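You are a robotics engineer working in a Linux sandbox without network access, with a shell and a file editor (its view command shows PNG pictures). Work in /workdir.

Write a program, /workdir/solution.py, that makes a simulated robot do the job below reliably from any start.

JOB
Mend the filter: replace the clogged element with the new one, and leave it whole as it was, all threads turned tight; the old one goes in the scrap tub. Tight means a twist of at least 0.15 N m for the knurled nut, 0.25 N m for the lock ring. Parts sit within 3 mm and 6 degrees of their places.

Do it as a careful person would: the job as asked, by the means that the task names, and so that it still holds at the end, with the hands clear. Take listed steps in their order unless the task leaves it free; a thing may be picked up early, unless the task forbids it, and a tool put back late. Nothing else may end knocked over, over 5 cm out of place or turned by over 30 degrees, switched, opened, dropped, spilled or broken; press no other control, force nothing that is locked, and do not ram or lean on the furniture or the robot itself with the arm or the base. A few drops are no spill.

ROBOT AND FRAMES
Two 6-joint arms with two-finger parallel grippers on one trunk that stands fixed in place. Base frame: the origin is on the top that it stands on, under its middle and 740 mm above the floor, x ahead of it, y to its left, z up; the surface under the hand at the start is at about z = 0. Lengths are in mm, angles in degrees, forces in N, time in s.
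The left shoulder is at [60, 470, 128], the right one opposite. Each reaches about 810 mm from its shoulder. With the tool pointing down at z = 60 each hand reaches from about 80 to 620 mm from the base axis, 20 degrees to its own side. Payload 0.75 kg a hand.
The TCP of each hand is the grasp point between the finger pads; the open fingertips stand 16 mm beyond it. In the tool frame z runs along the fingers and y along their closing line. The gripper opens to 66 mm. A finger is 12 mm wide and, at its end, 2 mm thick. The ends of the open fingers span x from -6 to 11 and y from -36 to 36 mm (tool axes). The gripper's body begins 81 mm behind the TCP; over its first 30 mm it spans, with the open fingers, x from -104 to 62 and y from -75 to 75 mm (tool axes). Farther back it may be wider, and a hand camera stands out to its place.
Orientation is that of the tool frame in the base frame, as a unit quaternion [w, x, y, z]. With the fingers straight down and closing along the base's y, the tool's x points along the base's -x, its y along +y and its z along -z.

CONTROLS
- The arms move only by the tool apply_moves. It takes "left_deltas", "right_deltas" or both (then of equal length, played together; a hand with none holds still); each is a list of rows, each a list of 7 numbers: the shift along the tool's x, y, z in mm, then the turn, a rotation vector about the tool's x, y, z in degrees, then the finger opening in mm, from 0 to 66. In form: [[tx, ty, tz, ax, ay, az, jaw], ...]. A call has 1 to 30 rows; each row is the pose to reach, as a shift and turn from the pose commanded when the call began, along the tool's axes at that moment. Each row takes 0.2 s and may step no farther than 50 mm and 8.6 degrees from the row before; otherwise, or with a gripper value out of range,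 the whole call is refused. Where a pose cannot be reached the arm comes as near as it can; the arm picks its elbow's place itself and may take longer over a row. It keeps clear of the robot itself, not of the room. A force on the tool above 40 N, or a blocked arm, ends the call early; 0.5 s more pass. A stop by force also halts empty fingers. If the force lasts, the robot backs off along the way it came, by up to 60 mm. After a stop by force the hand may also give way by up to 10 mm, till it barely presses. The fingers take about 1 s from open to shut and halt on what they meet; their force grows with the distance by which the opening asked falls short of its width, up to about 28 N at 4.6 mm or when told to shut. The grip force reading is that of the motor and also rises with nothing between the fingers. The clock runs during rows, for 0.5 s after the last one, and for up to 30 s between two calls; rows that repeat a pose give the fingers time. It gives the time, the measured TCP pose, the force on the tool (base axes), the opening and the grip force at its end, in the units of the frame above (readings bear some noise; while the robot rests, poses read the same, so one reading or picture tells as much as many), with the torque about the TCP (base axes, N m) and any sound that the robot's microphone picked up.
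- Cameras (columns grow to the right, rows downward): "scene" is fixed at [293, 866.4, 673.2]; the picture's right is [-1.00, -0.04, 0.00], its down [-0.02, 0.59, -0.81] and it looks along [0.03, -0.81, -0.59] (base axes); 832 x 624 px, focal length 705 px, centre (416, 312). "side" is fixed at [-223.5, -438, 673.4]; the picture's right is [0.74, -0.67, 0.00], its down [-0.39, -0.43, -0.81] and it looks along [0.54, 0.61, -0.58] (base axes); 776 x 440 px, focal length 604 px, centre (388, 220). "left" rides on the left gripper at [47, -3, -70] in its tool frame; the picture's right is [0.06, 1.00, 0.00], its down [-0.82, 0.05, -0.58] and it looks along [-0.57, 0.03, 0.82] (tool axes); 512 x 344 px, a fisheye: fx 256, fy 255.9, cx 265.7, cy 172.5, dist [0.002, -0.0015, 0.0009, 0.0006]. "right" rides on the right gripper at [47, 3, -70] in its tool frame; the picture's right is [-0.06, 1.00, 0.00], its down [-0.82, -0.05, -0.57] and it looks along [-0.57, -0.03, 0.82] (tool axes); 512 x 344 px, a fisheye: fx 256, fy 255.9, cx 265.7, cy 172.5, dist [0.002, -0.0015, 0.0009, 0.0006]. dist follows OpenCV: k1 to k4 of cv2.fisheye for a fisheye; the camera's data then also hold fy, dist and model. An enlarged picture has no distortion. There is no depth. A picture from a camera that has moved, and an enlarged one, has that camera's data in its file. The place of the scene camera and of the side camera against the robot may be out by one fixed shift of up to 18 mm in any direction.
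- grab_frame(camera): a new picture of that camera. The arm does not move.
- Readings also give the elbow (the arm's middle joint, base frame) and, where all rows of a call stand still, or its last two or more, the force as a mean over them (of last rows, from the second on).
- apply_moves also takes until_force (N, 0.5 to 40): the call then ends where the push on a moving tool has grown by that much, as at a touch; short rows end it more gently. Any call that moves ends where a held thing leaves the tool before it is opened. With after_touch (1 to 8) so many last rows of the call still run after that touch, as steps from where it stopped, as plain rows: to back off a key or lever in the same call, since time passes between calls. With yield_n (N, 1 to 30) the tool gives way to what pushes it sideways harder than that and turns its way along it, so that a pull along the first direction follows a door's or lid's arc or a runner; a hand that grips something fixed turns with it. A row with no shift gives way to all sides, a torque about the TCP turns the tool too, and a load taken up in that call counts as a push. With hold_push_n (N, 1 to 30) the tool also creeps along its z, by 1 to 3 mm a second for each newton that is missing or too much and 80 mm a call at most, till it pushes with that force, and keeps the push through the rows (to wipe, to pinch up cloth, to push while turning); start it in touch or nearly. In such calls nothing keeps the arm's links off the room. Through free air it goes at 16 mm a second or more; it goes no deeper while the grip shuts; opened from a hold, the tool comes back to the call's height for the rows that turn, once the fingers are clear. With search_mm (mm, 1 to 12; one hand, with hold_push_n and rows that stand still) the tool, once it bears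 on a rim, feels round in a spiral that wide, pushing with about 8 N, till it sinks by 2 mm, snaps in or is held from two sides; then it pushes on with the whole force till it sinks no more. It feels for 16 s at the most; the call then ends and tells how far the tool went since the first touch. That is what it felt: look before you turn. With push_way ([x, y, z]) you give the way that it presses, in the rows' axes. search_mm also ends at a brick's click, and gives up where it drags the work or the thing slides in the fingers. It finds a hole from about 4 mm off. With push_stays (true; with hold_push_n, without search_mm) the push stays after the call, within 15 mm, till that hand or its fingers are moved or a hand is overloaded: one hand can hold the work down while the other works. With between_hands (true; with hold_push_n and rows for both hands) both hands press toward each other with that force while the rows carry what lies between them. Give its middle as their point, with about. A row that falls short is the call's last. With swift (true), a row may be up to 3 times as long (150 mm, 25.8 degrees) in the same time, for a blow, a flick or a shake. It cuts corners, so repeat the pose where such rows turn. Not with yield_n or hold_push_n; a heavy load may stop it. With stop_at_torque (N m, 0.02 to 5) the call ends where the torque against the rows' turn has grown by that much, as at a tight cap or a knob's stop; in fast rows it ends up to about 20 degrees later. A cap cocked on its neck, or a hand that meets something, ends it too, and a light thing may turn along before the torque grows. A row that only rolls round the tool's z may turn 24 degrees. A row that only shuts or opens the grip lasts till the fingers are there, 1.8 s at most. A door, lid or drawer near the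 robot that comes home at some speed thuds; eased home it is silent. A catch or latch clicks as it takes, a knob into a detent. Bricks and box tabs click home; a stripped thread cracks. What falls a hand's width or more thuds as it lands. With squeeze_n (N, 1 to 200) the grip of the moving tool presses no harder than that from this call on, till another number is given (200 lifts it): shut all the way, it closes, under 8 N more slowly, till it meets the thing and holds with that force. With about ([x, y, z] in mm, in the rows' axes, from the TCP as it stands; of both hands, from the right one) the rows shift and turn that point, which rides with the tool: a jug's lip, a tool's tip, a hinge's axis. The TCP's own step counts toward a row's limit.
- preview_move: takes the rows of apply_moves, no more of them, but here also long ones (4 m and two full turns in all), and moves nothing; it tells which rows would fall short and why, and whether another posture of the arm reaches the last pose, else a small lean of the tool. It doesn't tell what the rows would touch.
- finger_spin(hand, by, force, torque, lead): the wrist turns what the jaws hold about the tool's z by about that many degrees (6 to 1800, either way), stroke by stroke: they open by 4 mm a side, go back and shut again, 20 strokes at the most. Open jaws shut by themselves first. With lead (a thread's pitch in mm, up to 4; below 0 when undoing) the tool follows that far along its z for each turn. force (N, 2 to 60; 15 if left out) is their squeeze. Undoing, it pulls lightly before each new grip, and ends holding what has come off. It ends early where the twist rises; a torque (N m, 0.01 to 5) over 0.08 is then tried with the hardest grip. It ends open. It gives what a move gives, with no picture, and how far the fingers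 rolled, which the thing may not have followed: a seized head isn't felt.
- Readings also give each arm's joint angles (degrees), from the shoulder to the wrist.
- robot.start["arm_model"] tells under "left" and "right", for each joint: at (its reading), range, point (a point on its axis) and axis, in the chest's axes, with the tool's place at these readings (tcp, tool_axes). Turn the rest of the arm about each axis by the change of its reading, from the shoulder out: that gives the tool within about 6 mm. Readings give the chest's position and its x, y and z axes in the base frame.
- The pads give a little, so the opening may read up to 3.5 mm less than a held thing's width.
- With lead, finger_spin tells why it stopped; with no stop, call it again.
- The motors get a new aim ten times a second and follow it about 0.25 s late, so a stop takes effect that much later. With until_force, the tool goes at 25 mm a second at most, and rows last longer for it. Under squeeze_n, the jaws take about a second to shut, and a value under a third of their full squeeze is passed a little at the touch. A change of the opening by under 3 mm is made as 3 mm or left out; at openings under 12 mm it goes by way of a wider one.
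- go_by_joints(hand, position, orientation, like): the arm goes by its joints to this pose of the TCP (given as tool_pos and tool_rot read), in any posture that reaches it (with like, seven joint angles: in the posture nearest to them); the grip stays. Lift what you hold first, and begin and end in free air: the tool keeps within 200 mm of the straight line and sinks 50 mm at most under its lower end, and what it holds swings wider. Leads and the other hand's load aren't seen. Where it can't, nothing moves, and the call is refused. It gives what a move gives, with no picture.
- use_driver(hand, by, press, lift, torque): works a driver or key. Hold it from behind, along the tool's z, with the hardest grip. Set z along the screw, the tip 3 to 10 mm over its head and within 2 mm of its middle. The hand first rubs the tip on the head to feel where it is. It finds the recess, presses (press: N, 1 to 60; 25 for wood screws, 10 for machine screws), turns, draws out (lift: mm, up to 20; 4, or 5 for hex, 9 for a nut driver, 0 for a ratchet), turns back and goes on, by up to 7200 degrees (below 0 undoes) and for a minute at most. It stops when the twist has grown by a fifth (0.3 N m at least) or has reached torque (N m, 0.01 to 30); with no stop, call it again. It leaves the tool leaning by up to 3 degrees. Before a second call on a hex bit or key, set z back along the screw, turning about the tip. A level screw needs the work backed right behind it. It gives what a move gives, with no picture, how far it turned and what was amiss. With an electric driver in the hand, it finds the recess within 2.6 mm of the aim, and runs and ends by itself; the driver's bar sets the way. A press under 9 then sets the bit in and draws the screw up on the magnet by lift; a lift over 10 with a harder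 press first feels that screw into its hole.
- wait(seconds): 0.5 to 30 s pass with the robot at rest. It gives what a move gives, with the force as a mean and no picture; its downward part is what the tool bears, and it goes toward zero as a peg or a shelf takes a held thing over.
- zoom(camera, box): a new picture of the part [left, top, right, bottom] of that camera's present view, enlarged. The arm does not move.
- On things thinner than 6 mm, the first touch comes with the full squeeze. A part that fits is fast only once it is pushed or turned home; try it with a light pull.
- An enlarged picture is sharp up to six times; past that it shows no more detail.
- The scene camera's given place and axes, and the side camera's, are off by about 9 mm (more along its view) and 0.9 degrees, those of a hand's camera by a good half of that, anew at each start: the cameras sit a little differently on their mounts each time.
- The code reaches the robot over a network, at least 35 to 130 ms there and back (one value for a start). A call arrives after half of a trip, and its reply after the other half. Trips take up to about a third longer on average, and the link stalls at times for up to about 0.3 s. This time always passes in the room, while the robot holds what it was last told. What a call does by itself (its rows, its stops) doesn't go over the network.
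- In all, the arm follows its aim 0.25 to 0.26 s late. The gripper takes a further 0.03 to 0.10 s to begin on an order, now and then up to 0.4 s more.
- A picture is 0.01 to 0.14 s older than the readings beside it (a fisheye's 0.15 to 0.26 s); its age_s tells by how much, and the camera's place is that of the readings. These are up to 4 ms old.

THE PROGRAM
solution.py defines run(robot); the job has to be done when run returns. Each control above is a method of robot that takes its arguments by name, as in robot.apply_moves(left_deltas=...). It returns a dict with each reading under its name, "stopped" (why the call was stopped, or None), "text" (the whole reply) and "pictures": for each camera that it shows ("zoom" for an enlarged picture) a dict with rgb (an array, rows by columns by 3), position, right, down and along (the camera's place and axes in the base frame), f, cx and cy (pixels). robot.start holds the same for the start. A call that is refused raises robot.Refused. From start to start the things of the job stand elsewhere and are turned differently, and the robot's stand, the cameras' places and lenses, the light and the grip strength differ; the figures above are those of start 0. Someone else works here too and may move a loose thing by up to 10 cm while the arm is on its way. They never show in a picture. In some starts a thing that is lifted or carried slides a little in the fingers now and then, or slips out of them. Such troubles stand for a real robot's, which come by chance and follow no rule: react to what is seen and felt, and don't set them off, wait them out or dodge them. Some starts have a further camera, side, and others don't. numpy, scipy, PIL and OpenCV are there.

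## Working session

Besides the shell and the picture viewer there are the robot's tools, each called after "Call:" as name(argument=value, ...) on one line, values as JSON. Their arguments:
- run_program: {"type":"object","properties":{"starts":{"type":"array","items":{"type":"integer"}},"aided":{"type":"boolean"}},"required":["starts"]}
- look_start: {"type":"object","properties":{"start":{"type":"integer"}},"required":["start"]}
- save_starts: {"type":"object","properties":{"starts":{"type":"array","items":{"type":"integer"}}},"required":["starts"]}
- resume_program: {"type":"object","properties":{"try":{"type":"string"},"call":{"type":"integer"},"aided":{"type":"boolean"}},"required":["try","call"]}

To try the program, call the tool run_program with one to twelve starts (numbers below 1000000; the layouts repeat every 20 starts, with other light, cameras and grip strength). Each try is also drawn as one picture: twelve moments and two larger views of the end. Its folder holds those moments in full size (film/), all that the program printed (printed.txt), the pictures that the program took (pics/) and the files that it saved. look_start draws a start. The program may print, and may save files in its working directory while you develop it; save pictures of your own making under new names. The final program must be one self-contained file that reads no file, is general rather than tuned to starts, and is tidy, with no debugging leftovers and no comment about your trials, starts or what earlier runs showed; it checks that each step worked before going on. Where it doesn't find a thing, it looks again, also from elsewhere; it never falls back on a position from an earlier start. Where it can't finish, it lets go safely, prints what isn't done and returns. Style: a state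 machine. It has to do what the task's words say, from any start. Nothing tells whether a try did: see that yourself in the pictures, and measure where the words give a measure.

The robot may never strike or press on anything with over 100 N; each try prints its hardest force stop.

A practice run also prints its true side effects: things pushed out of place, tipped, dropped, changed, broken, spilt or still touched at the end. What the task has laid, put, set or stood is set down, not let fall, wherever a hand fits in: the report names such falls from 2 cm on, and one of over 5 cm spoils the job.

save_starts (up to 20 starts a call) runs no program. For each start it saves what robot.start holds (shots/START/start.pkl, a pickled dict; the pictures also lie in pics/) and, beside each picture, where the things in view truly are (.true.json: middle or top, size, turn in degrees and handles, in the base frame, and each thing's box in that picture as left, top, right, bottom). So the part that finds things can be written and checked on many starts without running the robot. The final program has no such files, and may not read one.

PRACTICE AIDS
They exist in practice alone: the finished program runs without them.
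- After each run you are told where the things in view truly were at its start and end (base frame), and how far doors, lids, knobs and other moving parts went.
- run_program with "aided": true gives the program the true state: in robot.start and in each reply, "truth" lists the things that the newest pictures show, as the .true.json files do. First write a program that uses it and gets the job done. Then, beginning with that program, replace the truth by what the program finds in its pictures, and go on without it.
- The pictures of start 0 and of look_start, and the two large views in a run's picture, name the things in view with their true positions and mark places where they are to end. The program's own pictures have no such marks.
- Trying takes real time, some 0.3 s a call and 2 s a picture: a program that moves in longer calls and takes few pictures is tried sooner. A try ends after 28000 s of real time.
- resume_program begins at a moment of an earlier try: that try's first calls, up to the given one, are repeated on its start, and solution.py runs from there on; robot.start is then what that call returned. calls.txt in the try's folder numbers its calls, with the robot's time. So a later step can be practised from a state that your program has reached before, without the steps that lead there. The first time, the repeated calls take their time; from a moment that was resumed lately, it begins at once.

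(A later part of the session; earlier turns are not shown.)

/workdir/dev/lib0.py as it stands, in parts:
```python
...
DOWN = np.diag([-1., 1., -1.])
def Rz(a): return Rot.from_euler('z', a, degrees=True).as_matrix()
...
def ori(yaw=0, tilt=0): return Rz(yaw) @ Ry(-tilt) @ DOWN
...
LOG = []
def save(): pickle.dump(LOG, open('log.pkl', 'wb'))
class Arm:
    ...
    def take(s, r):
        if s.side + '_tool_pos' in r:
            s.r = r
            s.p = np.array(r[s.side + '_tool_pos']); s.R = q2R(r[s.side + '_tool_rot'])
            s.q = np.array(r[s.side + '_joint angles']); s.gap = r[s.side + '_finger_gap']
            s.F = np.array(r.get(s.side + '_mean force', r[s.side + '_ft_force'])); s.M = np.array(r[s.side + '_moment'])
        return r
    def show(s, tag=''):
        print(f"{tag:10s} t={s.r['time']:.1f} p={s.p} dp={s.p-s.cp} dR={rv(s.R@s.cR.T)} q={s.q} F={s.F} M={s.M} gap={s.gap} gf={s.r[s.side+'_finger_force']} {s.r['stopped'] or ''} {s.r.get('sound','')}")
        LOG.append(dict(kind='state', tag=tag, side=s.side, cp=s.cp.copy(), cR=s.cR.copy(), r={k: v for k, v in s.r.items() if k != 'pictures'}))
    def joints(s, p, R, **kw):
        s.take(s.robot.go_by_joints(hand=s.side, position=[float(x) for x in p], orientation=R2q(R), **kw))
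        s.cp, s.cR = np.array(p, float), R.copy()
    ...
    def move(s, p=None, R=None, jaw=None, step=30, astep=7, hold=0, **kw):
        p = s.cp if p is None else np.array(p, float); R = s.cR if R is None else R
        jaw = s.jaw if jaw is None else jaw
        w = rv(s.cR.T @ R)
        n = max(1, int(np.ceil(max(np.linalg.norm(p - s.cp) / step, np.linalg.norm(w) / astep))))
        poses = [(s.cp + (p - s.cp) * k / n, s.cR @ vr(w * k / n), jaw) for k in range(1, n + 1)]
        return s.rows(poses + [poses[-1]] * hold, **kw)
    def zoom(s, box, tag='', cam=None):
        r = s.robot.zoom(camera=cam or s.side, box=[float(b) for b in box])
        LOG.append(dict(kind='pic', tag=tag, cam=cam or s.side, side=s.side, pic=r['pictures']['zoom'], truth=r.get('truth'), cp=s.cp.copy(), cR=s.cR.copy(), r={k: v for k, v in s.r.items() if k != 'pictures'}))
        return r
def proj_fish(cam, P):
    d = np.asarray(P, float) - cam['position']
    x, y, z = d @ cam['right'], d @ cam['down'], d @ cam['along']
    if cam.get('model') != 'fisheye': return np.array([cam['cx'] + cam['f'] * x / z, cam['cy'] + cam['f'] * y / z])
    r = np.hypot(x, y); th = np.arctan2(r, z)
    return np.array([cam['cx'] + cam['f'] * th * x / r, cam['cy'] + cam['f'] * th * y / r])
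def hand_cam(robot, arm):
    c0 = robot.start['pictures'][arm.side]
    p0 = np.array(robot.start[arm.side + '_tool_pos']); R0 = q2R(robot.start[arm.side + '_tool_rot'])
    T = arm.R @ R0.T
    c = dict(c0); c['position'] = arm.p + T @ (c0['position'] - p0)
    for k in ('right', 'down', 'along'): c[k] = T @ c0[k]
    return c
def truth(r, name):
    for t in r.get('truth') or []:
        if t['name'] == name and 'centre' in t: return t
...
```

```bash
cd /workdir; cat > dev/vis0.py <<'EOF'
import numpy as np, cv2, pickle
from scipy.spatial.transform import Rotation as Rot
from scipy.ndimage import map_coordinates
from scipy.optimize import least_squares
np.set_printoptions(precision=2, suppress=True, linewidth=200)
def rv(R): return np.degrees(Rot.from_matrix(R).as_rotvec())
def vr(v): return Rot.from_rotvec(np.radians(v)).as_matrix()
def q2R(q): return Rot.from_quat([q[1], q[2], q[3], q[0]]).as_matrix()
def ortho(M):
    U,_,V=np.linalg.svd(M); return U@V
class View:
    def __init__(s,pic):
        s.rgb=pic['rgb']; s.f,s.c=pic['f'],np.array([pic['cx'],pic['cy']])-0.5
        s.p=np.array(pic['position']); s.R=ortho(np.array([pic['right'],pic['down'],pic['along']]).T)
        s.im=s.rgb.astype(np.float32)
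        L=np.log(cv2.GaussianBlur(s.im,(0,0),0.8)+8)
        s.u,s.v=L[...,0]-L[...,1],L[...,2]-L[...,1]
        g=(s.u<-0.12)&(s.v<0.1)&(s.v>-0.4)
        s.u0,s.v0=np.median(s.u[g]),np.median(s.v[g])
        s.u=s.u-s.u0; s.v=s.v-s.v0
        s.green=((np.hypot(s.u,s.v)<0.13)).astype(np.float32)
        s.blue=((s.v>0.25)&(s.u<0.15)).astype(np.float32)
        s.orange=((s.u>0.6)&(s.v<-0.1)).astype(np.float32)
    def proj(s,P,p=None,R=None):
        d=(P-(s.p if p is None else p))@(s.R if R is None else R)
        return s.c+s.f*d[...,:2]/np.maximum(d[...,2:],1)
def samp(img,xy):
    return cv2.remap(img,xy[...,0].astype(np.float32),xy[...,1].astype(np.float32),cv2.INTER_LINEAR,borderMode=cv2.BORDER_CONSTANT,borderValue=0)
def find_edges(V,xy,n,inside,outside,w):
    t=np.arange(-w-6,w+6.01,0.5); pts=xy[:,None]+n[:,None]*t[None,:,None]
    a,b=samp(inside,pts),samp(outside,pts)
    k=len(t); idx=np.arange(12,k-12)
    ca,cb=np.cumsum(a,1),np.cumsum(b,1)
    sc=np.minimum(ca[:,idx-3]-ca[:,idx-9],cb[:,idx+9]-cb[:,idx+3])/6
    col=samp(V.im,pts)
    gr=np.linalg.norm(col[:,idx+2]-col[:,idx-2],axis=2)
    j=np.argmax((sc>0.6)*(gr+20)*(1-0.3*np.abs(t[idx])/w),1); ok=sc[np.arange(len(xy)),j]>0.6
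    off=np.zeros(len(xy))
    for i in np.nonzero(ok)[0]:
        m=idx[j[i]]; ci,co=col[i,m-7:m-3].mean(0),col[i,m+4:m+8].mean(0)
        d=co-ci; y=(col[i,m-4:m+5]-ci)@d/(d@d+1e-6)
        off[i]=t[m]+ (np.sum(1-np.clip(y,0,1))-4.5)*0.5
    return off,ok
def seg(A,B,n): 
    t=(np.arange(n)+.5)[:,None]/n; A,B=np.array(A,float),np.array(B,float); return A+(B-A)*t
def base_curves(c,D):
    a,b,t,tw,tl,tt=D['a'],D['b'],D['t'],D['tw'],D['tl'],D['tt']
    P,O=[],[]
    def face(A,B,N,h,n):
        A,B,N=np.array(A,float),np.array(B,float),np.array(N,float)
        z=0 if (c[:2]-A)@N>0 else h
        p=seg([*A,z],[*B,z],n); P.append(p); O.append(np.c_[np.tile([*(B-A)/np.linalg.norm(B-A),0],(n,1)),np.tile([*N,-1e3 if z==0 else 0],(n,1))])
    for s in (1,-1):
        face([s*a,-b+3],[s*a,b-3],[s,0],t,30)
        face([-a+3,s*b],[-tw-3,s*b],[0,s],t,12); face([tw+3,s*b],[a-3,s*b],[0,s],t,12)
        face([-tw+2,s*tl],[tw-2,s*tl],[0,s],tt,8)
        for r in (1,-1): face([r*tw,s*(b+3)],[r*tw,s*(tl-2)],[r,0],tt,6)
    O=np.vstack(O); O[:,5]=0
    return np.vstack(P),O[:,:3],O[:,3:]
def circle(c,r,n,sign=1):
    a=np.arange(n)*2*np.pi/n; N=np.c_[np.cos(a),np.sin(a),0*a]
    return np.array(c)+r*N,np.c_[-N[:,1],N[:,0],0*a],N*sign
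def normals(V,P,T,N,p,R):
    xy=V.proj(P,p,R); t=V.proj(P+0.1*T,p,R)-xy; t/=np.linalg.norm(t,axis=1,keepdims=True)+1e-9
    n=np.c_[t[:,1],-t[:,0]]; o=V.proj(P+0.1*N,p,R)-xy
    return xy,n*np.sign((n*o).sum(1))[:,None]
EOF
cat > dev/cal1.py <<'EOF'
import sys; sys.path.insert(0,'/workdir/dev')
from vis0 import *
log=pickle.load(open(sys.argv[1],'rb'))
pics=[e for e in log if e['kind']=='pic'][:10]
F=np.array([320,150,0.])
D=dict(a=55,b=60,t=8,tw=12,tl=82,tt=3,gr=26,gz=167,hr=11)
def curves(c,D):
    P,T,N=base_curves(c,D); g=circle([0,0,D['gz']],D['gr'],90); h=circle([0,0,D['gz']],D['hr'],40,-1)
    return [(P,T,N),g,h]
def measure(V,p,R,w):
    out=[]
    for k,(P,T,N) in enumerate(curves(p,D)):
        xy,n=normals(V,P,T,N,p,R)
        off,ok=find_edges(V,xy,n,V.blue if k==0 else V.orange,V.green if k==0 else 1-V.orange,w)
        if k==1: ok&=((p-P)*N).sum(1)<0
        if k==2: ok&=((p-P)*N).sum(1)<0
        out.append((xy+n*off[:,None],n,ok))
    return out
def res(V,p,R,D,M,p0):
    return np.concatenate([((V.proj(c[0],p,R)-m[0])*m[1]).sum(1)[m[2]] for c,m in zip(curves(p0,D),M)])
Vs=[View(e['pic']) for e in pics]; X=[]
for V in Vs:
    x=np.zeros(6)
    for w in (60,40,25,12,6,4):
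        p,R=V.p-F+x[:3],vr(x[3:])@V.R; M=measure(V,p,R,w)
        s=least_squares(lambda y:np.r_[res(V,V.p-F+y[:3],vr(y[3:])@V.R,D,M,p),y*0.02*w],x,loss='cauchy',f_scale=w/6); x=s.x
    X.append(x); print(x,len(s.fun),np.median(np.abs(s.fun)))
keys=['a','b','t','tw','tl','tt','gr','hr']
for it in range(2):
    Ms=[measure(V,V.p-F+x[:3],vr(x[3:])@V.R,4) for V,x in zip(Vs,X)]
    def f(y):
        Dd=dict(D,**dict(zip(keys,y[:len(keys)]))); y=y[len(keys):].reshape(-1,6)
        return np.concatenate([res(V,V.p-F+z[:3],vr(z[3:])@V.R,Dd,M,V.p-F+x[:3]) for V,z,M,x in zip(Vs,y,Ms,X)]+[[(Dd['a']-55)*20]])
    s=least_squares(f,np.r_[[D[k] for k in keys],np.ravel(X)],loss='cauchy',f_scale=0.4,max_nfev=20)
    D.update(zip(keys,s.x)); X=s.x[len(keys):].reshape(-1,6); print({k:round(float(v),2) for k,v in D.items()},np.median(np.abs(s.fun)))
for e,x,V in zip(pics,X,Vs): print(e['tag'],x,e['r']['left_joint angles'])
ims=[]
for V,x in list(zip(Vs,X))[:4]:
    im=cv2.resize(V.rgb,None,fx=2,fy=2); p,R=V.p-F+x[:3],vr(x[3:])@V.R
    for c,m in zip(curves(p,D),measure(V,p,R,4)):
        for q,ok in zip(V.proj(c[0],p,R),m[2]): cv2.circle(im,tuple(int(z) for z in np.round(q*2+.5)),1,(255,255,0) if ok else (255,0,0),-1)
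    ims.append(im)
cv2.imwrite('/tmp/m.png',np.hstack(ims[:2])[...,::-1])
EOF
python3 dev/cal1.py runs/004_start15/log.pkl
```

```text
[-2.52 -9.41  2.46  1.19 -4.54  2.49] 191 0.3312754225442306
[-3.64 -8.66  2.21  0.79 -4.85  1.57] 183 0.32263486291407206
[-4.34 -9.12  4.74  0.98 -4.22  2.26] 191 0.21651474559299078
[-3.61 -7.19  5.07  1.07 -4.31  1.61] 190 0.2442214604139209
[-5.45 -7.72  7.97  1.14 -4.14  2.12] 181 0.26873747848472995
[-3.77 -6.5   8.9   1.59 -3.89  1.68] 183 0.25025294165370865
[-4.95 -6.73  9.05  1.2  -4.01  2.15] 197 0.3207343991063231
[-4.45 -5.94  9.56  1.6  -3.83  1.95] 196 0.2299623711283095
[-2.34 -6.33  7.73  1.85 -4.19  1.78] 195 0.37483312118748124
[-3.02 -7.31  8.48  1.75 -4.3   2.03] 185 0.3185664739405635
{'a': 55.45, 'b': 60.43, 't': 6.79, 'tw': 11.57, 'tl': 83.13, 'tt': 1.89, 'gr': 26.65, 'gz': 167.0, 'hr': 11.18} 0.15407790590203096
{'a': 55.48, 'b': 60.48, 't': 6.71, 'tw': 11.59, 'tl': 83.22, 'tt': 1.7, 'gr': 26.68, 'gz': 167.0, 'hr': 11.18} 0.15015738870404302
y0 0 [-4.11 -9.69  5.66  1.26 -4.72  2.22] [51.1, 12.2, 0.0, 70.5, 0.0, 99.3, 51.0]
y0 -50 [-5.66 -9.19  4.55  0.82 -4.94  1.68] [56.6, 5.8, 0.0, 84.4, 0.0, 91.5, 56.3]
y-60 0 [-5.55 -7.97  8.3   0.82 -4.41  2.12] [51.2, 11.4, 0.0, 70.8, 0.1, 99.1, -8.6]
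y-60 -50 [-4.84 -5.5   7.08  0.88 -4.46  1.58] [50.0, 1.8, 0.0, 89.1, 0.1, 90.5, -9.9]
y-120 0 [-4.63 -6.3  11.63  0.95 -3.97  2.17] [50.5, 11.2, 0.0, 71.0, 0.0, 98.8, -68.7]
y-120 -50 [-2.63 -4.78 11.01  1.39 -3.77  1.62] [44.4, 9.0, 0.0, 80.3, 0.0, 92.7, -75.6]
y-150 0 [-3.63 -5.88 12.66  1.08 -3.82  2.18] [50.6, 11.4, 0.0, 70.6, 0.0, 99.2, -98.9]
y-150 -50 [-2.48 -4.75 11.93  1.48 -3.61  1.99] [44.3, 12.8, 0.0, 73.6, 0.1, 94.1, -105.7]
y60 0 [-0.52 -6.65 10.51  1.91 -3.98  2.09] [47.7, 12.9, 0.0, 72.8, -0.3, 96.5, -175.0]
y60 -50 [-0.62 -8.93 10.02  1.94 -3.94  2.  ] [47.8, 22.6, 0.0, 62.8, -0.1, 96.0, -175.4]
```

View /tmp/m.png

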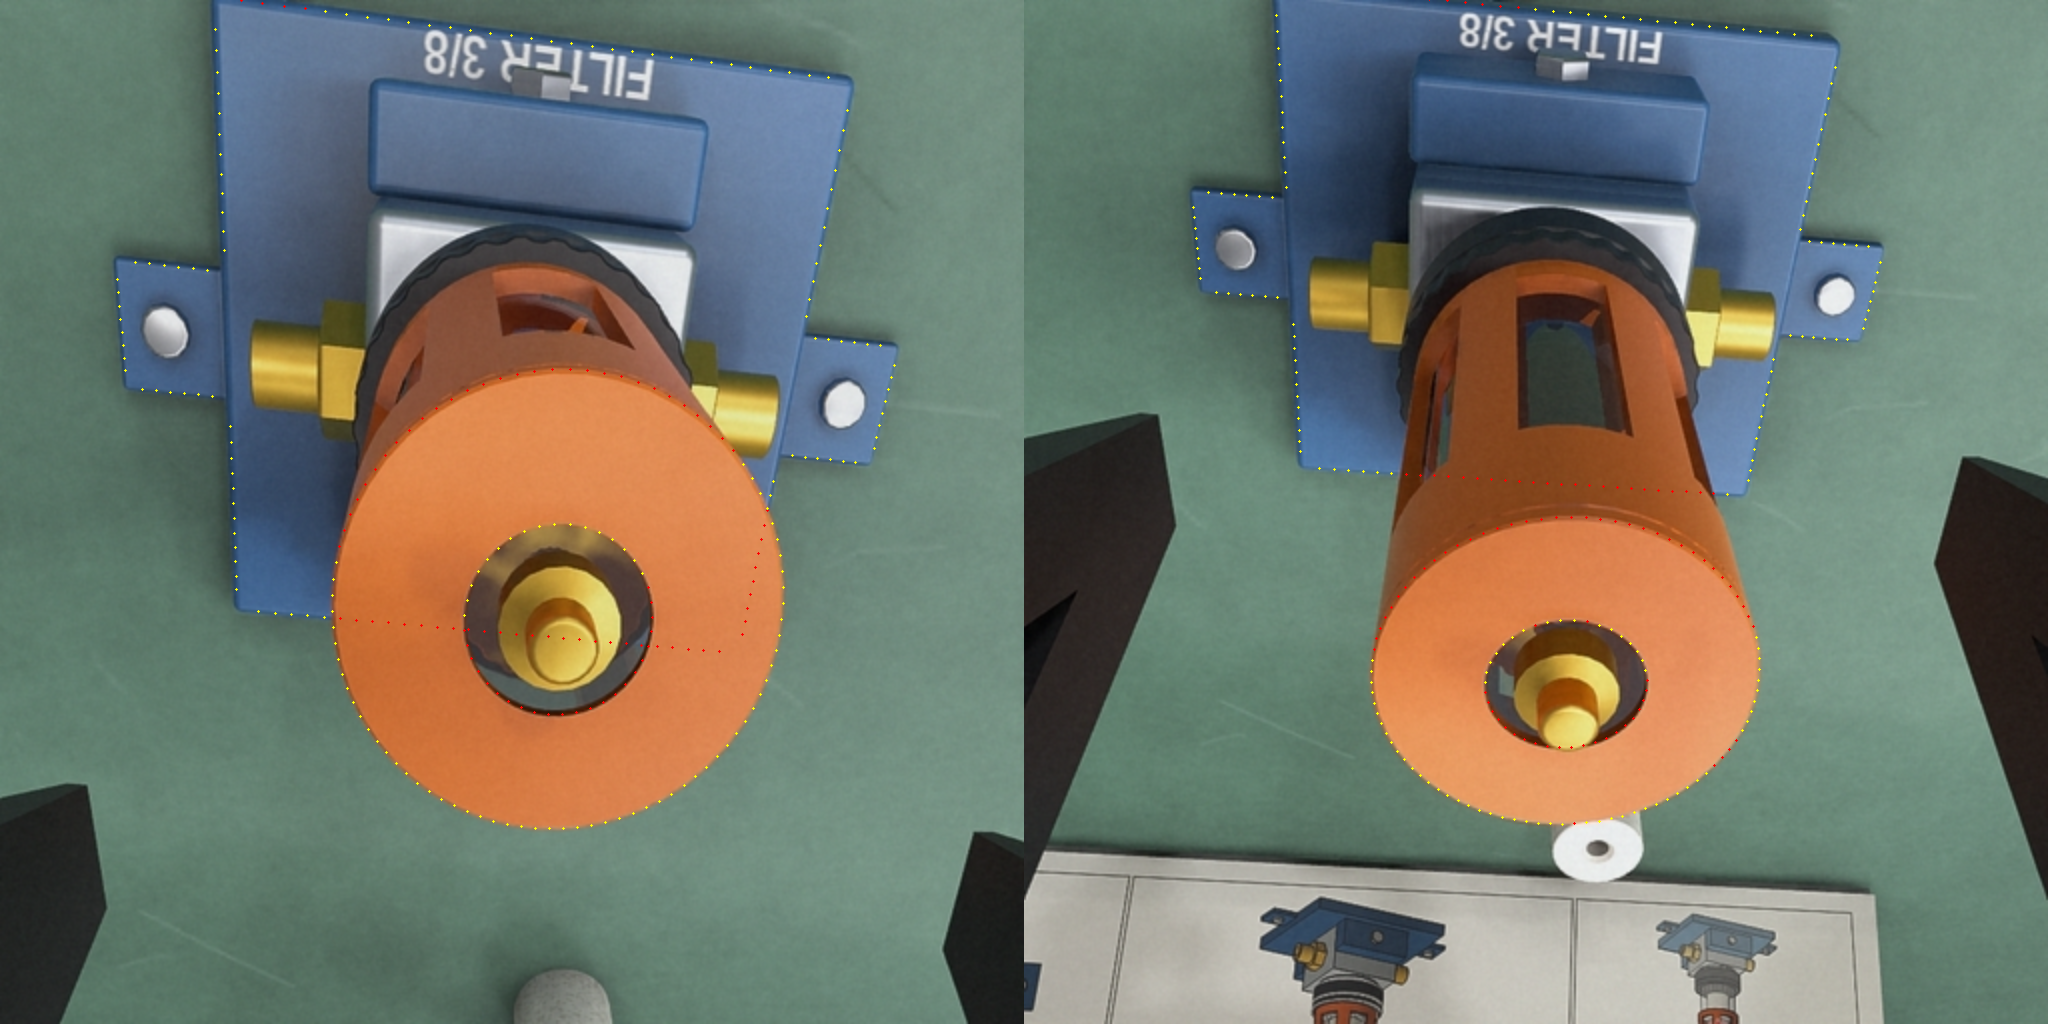

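```bash
cd /workdir; cat > dev/e2.py <<'EOF'
def run(robot):
    L = Arm(robot, 'left'); Rr = Arm(robot, 'right')
    F = np.array(truth(robot.start, 'bowl guard')['centre']); F[2] = 0
    LOG.append(dict(kind='start', start={k: v for k, v in robot.start.items()}))
    Rr.joints([250, -400, 330], DOWN); Rr.show('right')
    L.joints(F + [0, 0, 270], DOWN); L.show('j')
    def look(tag, L=L):
        L.take(robot.wait(seconds=0.5)); L.show(tag)
        c = hand_cam(robot, L)
        pts = np.array([proj_fish(c, F + d) for d in ([55, 60, 0], [-55, 60, 0], [55, -60, 0], [-55, -60, 0], [0, 83, 0], [0, -83, 0], [25, 25, 176], [-25, -25, 176], [25, -25, 176], [-25, 25, 176])])
        lo, hi = pts.min(0) - 22, pts.max(0) + 22
        L.zoom([max(lo[0], 0), max(lo[1], 0), min(hi[0], 512), min(hi[1], 344)], tag)
    for yaw in (0, 60, 110, 0, -60, -120, -180):
        L.move(F + [0, 0, 250], ori(yaw)); look(f'y{yaw}')
    L.move(F + [0, 0, 250], ori(-90))
    for yaw in (-110, -80, -50, -20, 10):
        L.move(F + Rz(yaw) @ [-100, 0, 230], ori(yaw, 0)); look(f'y{yaw} t0')
        L.move(F + Rz(yaw) @ [-110, 0, 130], ori(yaw, 15)); look(f'y{yaw} t15')
        L.move(F + Rz(yaw) @ [-75, 0, 100], ori(yaw, 45)); look(f'y{yaw} t45')
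        L.move(F + Rz(yaw) @ [-100, 0, 230], ori(yaw, 0))
    for xy, z in (([200, 300], 200), ([200, 300], 60), ([330, 330], 60), ([330, 330], 200), ([250, 400], 200), ([250, 400], 60)):
        d = F[:2] - xy; yaw = np.degrees(np.arctan2(d[1], d[0]))
        L.move([*xy, max(z, L.cp[2])], ori(yaw)); L.move([*xy, z]); look(f'park {xy} {z}')
    L.move([250, 400, 200], ori(0))
    for jaw in (66, 40, 20, 0):
        L.move(jaw=jaw, hold=5); L.show(f'jaw {jaw}')
        L.zoom([150, 80, 380, 260], f'jaw {jaw}')
    save()
EOF
cat dev/lib0.py dev/e2.py > solution.py
```

```text
(no output)
```

Call:
run_program(starts=[15,4,9], aided=true)

```text
start 15: the program ran to its end; ended at 119 s after 107 calls; force stops 0; side effects: none; picture: runs/005_start15/film.png
truly, at the start (base frame, mm): swirl vane middle [320.0, 150.0, 76.0], turned -90.0 degrees; new element middle [486.0, 180.0, 18.0], turned -153.0 degrees; clear filter bowl middle [320.0, 150.0, 120.0], turned -90.0 degrees; knurled nut middle [320.0, 150.0, 145.0], turned -90.0 degrees; lock ring middle [320.0, 150.0, 64.0], turned -90.0 degrees; bowl guard middle [320.0, 150.0, 121.0], turned -90.0 degrees; clogged element middle [320.0, 150.0, 100.0], turned -90.0 degrees; scrap tub top [350.0, -180.0, 4.0], turned -90.0 degrees; leaflet middle [625.0, 76.0, 133.0], turned -91.0 degrees; scrap tub middle [350.0, -180.0, 23.0], turned -90.0 degrees
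truly, at the end (base frame, mm): swirl vane middle [320.0, 150.0, 76.0], turned -90.0 degrees; new element middle [486.0, 180.0, 18.0], turned -153.0 degrees; end seal middle [320.0, 150.0, 122.0], turned -90.0 degrees; baffle disc middle [320.0, 150.0, 133.0], turned -90.0 degrees; clear filter bowl middle [320.0, 150.0, 120.0], turned -90.0 degrees; knurled nut middle [320.0, 150.0, 145.0], turned -90.0 degrees; lock ring middle [320.0, 150.0, 64.0], turned -90.0 degrees; bowl guard middle [320.0, 150.0, 121.0], turned -90.0 degrees; clogged element middle [320.0, 150.0, 100.0], turned -90.0 degrees; scrap tub top [350.0, -180.0, 4.0], turned -90.0 degrees; scrap tub middle [350.0, -180.0, 23.0], turned -90.0 degrees
1 135.9 222.9] dp=[ 0.58  3.26 -7.1 ] dR=[ 1.1   0.56 -0.02] q=[64.1  3.1  0.  87.2  0.1 91.  74.1] F=[-1.06  3.8  -1.85] M=[ 0.01  0.05 -0.06] gap=66.0 gf=0.0  
y10 t15    t=78.7 p=[212.9 132.7 127.1] dp=[ 1.23  1.8  -2.9 ] dR=[0.37 0.38 0.12] q=[ 73.4   4.1   0.  105.9 -15.6  69.5  88.9] F=[ 0.53 -0.7   2.14] M=[ 0.04  0.07 -0.06] gap=66.0 gf=0.0  
y10 t45    t=81.6 p=[246.7 139.2  95.6] dp=[ 0.56  2.22 -4.4 ] dR=[0.67 0.69 0.24] q=[ 82.1  11.    0.  114.2 -49.   67.6 116.9] F=[0.77 0.71 1.63] M=[ 0.02  0.04 -0.06] gap=66.0 gf=0.0  
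park [200, 300] 200 t=88.4 p=[198.7 300.4 197.9] dp=[-1.3  0.4 -2.1] dR=[ 0.71  0.42 -0.1 ] q=[ 50.8 -25.8   0.  120.8  -0.1  85.8  -0.7] F=[ 1.11 -2.44  1.85] M=[0.04 0.06 0.06] gap=66.0 gf=0.0  
park [200, 300] 60 t=92.1 p=[197.9 300.9  60. ] dp=[-2.1  0.9  0. ] dR=[ 0.36  0.21 -0.1 ] q=[ 50.8 -16.    0.  141.2   0.   55.2  -0.7] F=[-0.07 -0.47  2.24] M=[0.06 0.08 0.03] gap=66.0 gf=0.1  
park [330, 330] 60 t=96.1 p=[325.  331.6  55.2] dp=[-5.   1.6 -4.8] dR=[ 0.35  0.8  -0.14] q=[ 27.5  -0.4   0.  125.8   0.   55.6 -65.8] F=[-2.97  0.7  -0.24] M=[ 0.   -0.05  0.03] gap=66.0 gf=0.0  
park [330, 330] 200 t=100.0 p=[327.7 330.9 190.5] dp=[-2.3  0.9 -9.5] dR=[0.69 1.44 0.02] q=[ 27.4  -9.2   0.  107.6   0.   83.3 -65.8] F=[-0.13 -0.03 -2.8 ] M=[ 0.03 -0.06  0.03] gap=66.0 gf=0.1  
park [250, 400] 200 t=103.4 p=[249.2 399.  196.9] dp=[-0.8 -1.  -3.1] dR=[ 0.3   0.78 -0.85] q=[ 20.6 -29.1   0.  123.4  -0.1  86.6 -54.6] F=[ 2.8  -1.61  1.12] M=[-0.02 -0.06 -0.08] gap=66.0 gf=0.1  
park [250, 400] 60 t=107.3 p=[248.2 399.6  59.8] dp=[-1.8 -0.4 -0.2] dR=[ 0.12  0.34 -0.69] q=[ 20.5 -19.5   0.  144.3   0.   55.7 -54.5] F=[ 0.48 -0.2   1.97] M=[-0.03  0.05 -0.02] gap=66.0 gf=0.0  
jaw 66     t=112.1 p=[247.  401.3 193. ] dp=[-3.   1.3 -7. ] dR=[ 0.46  1.15 -0.69] q=[ 20.2 -29.3   0.  124.3   0.   86.4  19.5] F=[ 0.06  0.21 -2.8 ] M=[-0.07 -0.02 -0.03] gap=66.0 gf=0.0  
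jaw 40     t=114.5 p=[246.9 400.8 194.2] dp=[-3.1  0.8 -5.8] dR=[ 0.34  1.15 -0.57] q=[ 20.2 -29.4   0.  124.1   0.1  86.5  19.6] F=[-0.88  0.19 -2.35] M=[-0.08 -0.04 -0.08] gap=40.0 gf=0.0  
jaw 20     t=116.6 p=[246.7 401.  194.7] dp=[-3.3  1.  -5.3] dR=[ 0.46  1.15 -0.34] q=[ 20.2 -29.4   0.  124.    0.1  86.7  19.8] F=[-2.2   0.84 -2.48] M=[-0.04  0.02 -0.04] gap=20.0 gf=0.1  
jaw 0      t=118.8 p=[248.  401.2 195. ] dp=[-2.   1.2 -5. ] dR=[ 0.46  0.92 -0.  ] q=[ 20.2 -29.4   0.  124.    0.   86.5  20.1] F=[-0.36  0.23 -0.99] M=[-0.03  0.1  -0.1 ] gap=0.0 gf=25.6

start 4: the program ran to its end; ended at 117 s after 107 calls; force stops 0; side effects: none; picture: runs/005_start4/film.png
truly, at the start (base frame, mm): swirl vane middle [320.0, 50.0, 76.0], turned -90.0 degrees; new element middle [292.0, -149.0, 18.0], turned -142.0 degrees; end seal middle [320.0, 50.0, 122.0], turned -90.0 degrees; baffle disc middle [320.0, 50.0, 133.0], turned -90.0 degrees; clear filter bowl middle [320.0, 50.0, 120.0], turned -90.0 degrees; lock ring middle [320.0, 50.0, 64.0], turned -90.0 degrees; bowl guard middle [320.0, 50.0, 121.0], turned -90.0 degrees; clogged element middle [320.0, 50.0, 100.0], turned -90.0 degrees; scrap tub top [350.0, -280.0, 4.0], turned -90.0 degrees; scrap tub middle [350.0, -280.0, 23.0], turned -90.0 degrees
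truly, at the end (base frame, mm): swirl vane middle [320.0, 50.0, 76.0], turned -90.0 degrees; new element middle [292.0, -149.0, 18.0], turned -142.0 degrees; end seal middle [320.0, 50.0, 122.0], turned -90.0 degrees; baffle disc middle [320.0, 50.0, 133.0], turned -90.0 degrees; clear filter bowl middle [320.0, 50.0, 120.0], turned -90.0 degrees; lock ring middle [320.0, 50.0, 64.0], turned -90.0 degrees; bowl guard middle [320.0, 50.0, 121.0], turned -90.0 degrees; clogged element middle [320.0, 50.0, 100.0], turned -90.0 degrees; scrap tub top [350.0, -280.0, 4.0], turned -90.0 degrees; scrap tub middle [350.0, -280.0, 23.0], turned -90.0 degrees
 34.7 220.7] dp=[ 1.98  2.06 -9.3 ] dR=[ 1.24  0.34 -0.02] q=[69.5 23.   0.  59.4 -0.1 98.8 79.4] F=[-2.3   7.67 -3.69] M=[-0.05  0.03 -0.06] gap=65.9 gf=0.1  
y10 t15    t=77.8 p=[211.5  33.3 118.6] dp=[ -0.17   2.4  -11.4 ] dR=[1.28 0.58 0.13] q=[ 77.2  22.6   0.   81.  -15.1  77.5  90.5] F=[ 1.68 -4.55  1.1 ] M=[ 0.1   0.04 -0.04] gap=65.9 gf=0.2  
y10 t45    t=80.7 p=[246.8  38.3  96. ] dp=[ 0.66  1.32 -4.  ] dR=[0.32 0.55 0.21] q=[ 83.8  27.1   0.   88.5 -46.3  75.  110.8] F=[ 0.56 -0.36  1.98] M=[-0.03  0.06 -0.07] gap=65.9 gf=0.1  
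park [200, 300] 200 t=87.5 p=[197.2 301.  198.2] dp=[-2.8  1.  -1.8] dR=[ 0.88  0.53 -0.06] q=[ 51.  -25.9   0.  120.8  -0.1  86.1 -13.5] F=[ 1.09 -2.86  1.82] M=[0.08 0.07 0.02] gap=65.9 gf=0.1  
park [200, 300] 60 t=91.0 p=[199.3 300.1  59.9] dp=[-0.7  0.1 -0.1] dR=[ 0.22  0.13 -0.22] q=[ 50.7 -15.7   0.  141.   -0.1  55.  -13.8] F=[-0.17 -0.17  2.23] M=[0.06 0.04 0.01] gap=65.9 gf=0.1  
park [330, 330] 60 t=94.6 p=[323.6 330.9  55.2] dp=[-6.4  0.9 -4.8] dR=[0.42 0.72 0.1 ] q=[ 27.8  -0.5   0.  125.9  -0.1  55.4 -64.2] F=[-3.94  1.26 -0.02] M=[-0.04 -0.04  0.08] gap=65.9 gf=0.1  
park [330, 330] 200 t=98.1 p=[327.6 330.4 188.2] dp=[ -2.4   0.4 -11.8] dR=[0.84 1.61 0.1 ] q=[ 27.6  -9.1   0.  107.8  -0.1  83.  -64.5] F=[ 0.54 -0.02 -3.02] M=[-0.01 -0.07 -0.03] gap=65.9 gf=0.1  
park [250, 400] 200 t=101.9 p=[249.1 399.6 196. ] dp=[-0.9 -0.4 -4. ] dR=[ 0.33  0.77 -0.44] q=[ 20.5 -29.2   0.  123.6  -0.1  86.4 -58.7] F=[ 1.69 -1.1   0.73] M=[ 0.   -0.06 -0.07] gap=65.9 gf=0.1  
park [250, 400] 60 t=105.5 p=[247.9 400.5  58.4] dp=[-2.1  0.5 -1.6] dR=[ 0.2   0.43 -0.28] q=[ 20.4 -19.4   0.  144.5  -0.1  55.3 -58.5] F=[0.16 0.23 2.43] M=[ 0.08  0.06 -0.08] gap=65.9 gf=0.1  
jaw 66     t=110.5 p=[246.6 400.6 193.3] dp=[-3.4  0.6 -6.7] dR=[ 0.46  1.15 -0.34] q=[ 20.4 -29.4   0.  124.3   0.   86.4  20.1] F=[ 0.82 -0.02 -1.54] M=[ 0.03  0.09 -0.05] gap=65.9 gf=0.1  
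jaw 40     t=112.8 p=[246.6 400.6 193.6] dp=[-3.4  0.6 -6.4] dR=[ 0.46  1.15 -0.34] q=[ 20.4 -29.4   0.  124.2   0.   86.5  20.1] F=[-0.5  -0.34 -1.82] M=[ 0.01 -0.08 -0.04] gap=40.0 gf=0.0  
jaw 20     t=114.8 p=[246.6 400.5 194.3] dp=[-3.4  0.5 -5.7] dR=[ 0.34  1.15 -0.23] q=[ 20.4 -29.4   0.  124.1   0.   86.6  20.1] F=[-0.8  -0.22 -2.52] M=[ 0.01 -0.07 -0.04] gap=20.0 gf=0.1  
jaw 0      t=117.1 p=[246.6 400.5 194.6] dp=[-3.4  0.5 -5.4] dR=[ 0.34  1.15 -0.34] q=[ 20.4 -29.4   0.  124.1   0.   86.6  20. ] F=[-0.9  -0.64 -2.26] M=[ 0.01 -0.1   0.03] gap=0.0 gf=26.2

start 9: the program ran to its end; ended at 116 s after 107 calls; force stops 0; side effects: none; picture: runs/005_start9/film.png
truly, at the start (base frame, mm): swirl vane middle [270.0, 150.0, 76.0], turned -90.0 degrees; new element middle [263.0, 0.0, 18.0], turned 100.0 degrees; end seal middle [270.0, 150.0, 122.0], turned -90.0 degrees; baffle disc middle [270.0, 150.0, 133.0], turned -90.0 degrees; clear filter bowl middle [270.0, 150.0, 120.0], turned -90.0 degrees; knurled nut middle [270.0, 150.0, 145.0], turned -90.0 degrees; lock ring middle [270.0, 150.0, 64.0], turned -90.0 degrees; bowl guard middle [270.0, 150.0, 121.0], turned -90.0 degrees; clogged element middle [270.0, 150.0, 100.0], turned -90.0 degrees; scrap tub top [300.0, -180.0, 4.0], turned -90.0 degrees; scrap tub middle [300.0, -180.0, 23.0], turned -90.0 degrees; leaflet middle [574.0, 88.0, 133.0], turned -80.0 degrees
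truly, at the end (base frame, mm): swirl vane middle [270.0, 150.0, 76.0], turned -90.0 degrees; new element middle [263.0, 0.0, 18.0], turned 100.0 degrees; end seal middle [270.0, 150.0, 122.0], turned -90.0 degrees; baffle disc middle [270.0, 150.0, 133.0], turned -90.0 degrees; clear filter bowl middle [270.0, 150.0, 120.0], turned -90.0 degrees; knurled nut middle [270.0, 150.0, 145.0], turned -90.0 degrees; lock ring middle [270.0, 150.0, 64.0], turned -90.0 degrees; bowl guard middle [270.0, 150.0, 121.0], turned -90.0 degrees; clogged element middle [270.0, 150.0, 100.0], turned -90.0 degrees; scrap tub top [300.0, -180.0, 4.0], turned -90.0 degrees; scrap tub middle [300.0, -180.0, 23.0], turned -90.0 degrees
.3 223.4] dp=[-0.02  2.66 -6.6 ] dR=[ 1.1   0.56 -0.24] q=[71.5 -0.5  0.  91.5  0.2 90.2 81.3] F=[-0.77  4.61 -2.45] M=[-0.08  0.01 -0.07] gap=66.0 gf=0.0  
y10 t15    t=76.6 p=[162.1 132.6 127.9] dp=[ 0.43  1.7  -2.1 ] dR=[0.39 0.16 0.12] q=[ 81.5   2.    0.  108.4 -15.7  71.   96.8] F=[ 0.5  -0.21  1.96] M=[ 0.04  0.05 -0.02] gap=66.0 gf=0.1  
y10 t45    t=79.4 p=[196.  138.6  97.4] dp=[-0.14  1.62 -2.6 ] dR=[0.15 0.53 0.02] q=[ 90.3  10.1   0.  115.1 -46.4  72.1 122. ] F=[ 0.64 -0.33  1.67] M=[ 0.    0.09 -0.07] gap=66.0 gf=0.1  
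park [200, 300] 200 t=86.2 p=[198.2 300.3 199. ] dp=[-1.8  0.3 -1. ] dR=[0.47 0.11 0.15] q=[ 51.  -26.    0.  120.9  -0.2  85.7 -13.9] F=[ 0.42 -1.99  2.12] M=[-0.02  0.05  0.11] gap=66.0 gf=0.0  
park [200, 300] 60 t=89.8 p=[199.  302.6  59.5] dp=[-1.   2.6 -0.5] dR=[ 0.29 -0.18  0.3 ] q=[ 50.6 -16.2   0.  141.5  -0.4  54.9 -13.9] F=[ 0.5  -0.04  2.2 ] M=[0.05 0.05 0.02] gap=66.0 gf=0.0  
park [330, 330] 60 t=93.7 p=[324.3 332.4  55.4] dp=[-5.7  2.4 -4.6] dR=[ 0.54  0.81 -0.12] q=[ 27.6  -0.6   0.  125.9  -0.1  55.6 -81. ] F=[-3.78  1.05 -0.01] M=[ 0.01 -0.09  0.08] gap=66.0 gf=0.0  
park [330, 330] 200 t=97.3 p=[327.6 330.5 190.7] dp=[-2.4  0.5 -9.3] dR=[ 0.74  1.52 -0.12] q=[ 27.5  -9.2   0.  107.5   0.   83.4 -81.1] F=[ 0.98 -1.31 -1.9 ] M=[ 0.   -0.01  0.08] gap=66.0 gf=0.1  
park [250, 400] 200 t=100.6 p=[249.6 399.7 196.8] dp=[-0.4 -0.3 -3.2] dR=[ 0.29  0.82 -0.93] q=[ 20.4 -29.1   0.  123.4   0.   86.5 -65.9] F=[ 2.   -0.96  1.32] M=[ 0.01 -0.04 -0.03] gap=66.0 gf=0.1  
park [250, 400] 60 t=104.2 p=[249.2 401.5  59.1] dp=[-0.8  1.5 -0.9] dR=[ 0.07  0.25 -0.36] q=[ 19.9 -19.4   0.  144.4   0.   55.4 -65.9] F=[ 0.01 -0.22  1.91] M=[ 0.05  0.06 -0.03] gap=66.0 gf=0.1  
jaw 66     t=109.3 p=[247.6 401.4 192.6] dp=[-2.4  1.4 -7.4] dR=[ 0.34  1.26 -0.69] q=[ 20.  -29.2   0.  124.3   0.1  86.3  19.3] F=[ 0.16 -0.35 -2.75] M=[ 0.02 -0.08 -0.07] gap=66.0 gf=0.2  
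jaw 40     t=111.5 p=[247.7 401.5 193.7] dp=[-2.3  1.5 -6.3] dR=[ 0.34  1.26 -0.34] q=[ 20.  -29.2   0.  124.1   0.1  86.5  19.6] F=[-0.72  0.57 -2.39] M=[-0.03 -0.08 -0.02] gap=40.0 gf=0.0  
jaw 20     t=113.8 p=[248.2 401.3 194.1] dp=[-1.8  1.3 -5.9] dR=[ 0.46  1.15 -0.11] q=[ 20.  -29.2   0.  124.1   0.1  86.4  19.8] F=[ 0.9  -0.04 -0.95] M=[ 0.05  0.06 -0.07] gap=20.0 gf=0.1  
jaw 0      t=115.9 p=[248.  401.6 194.4] dp=[-2.   1.6 -5.6] dR=[ 0.46  1.15 -0.11] q=[ 20.  -29.3   0.  124.    0.   86.5  19.8] F=[ 0.33  0.26 -1.67] M=[-0.08 -0.01 -0.02] gap=0.0 gf=26.2
```

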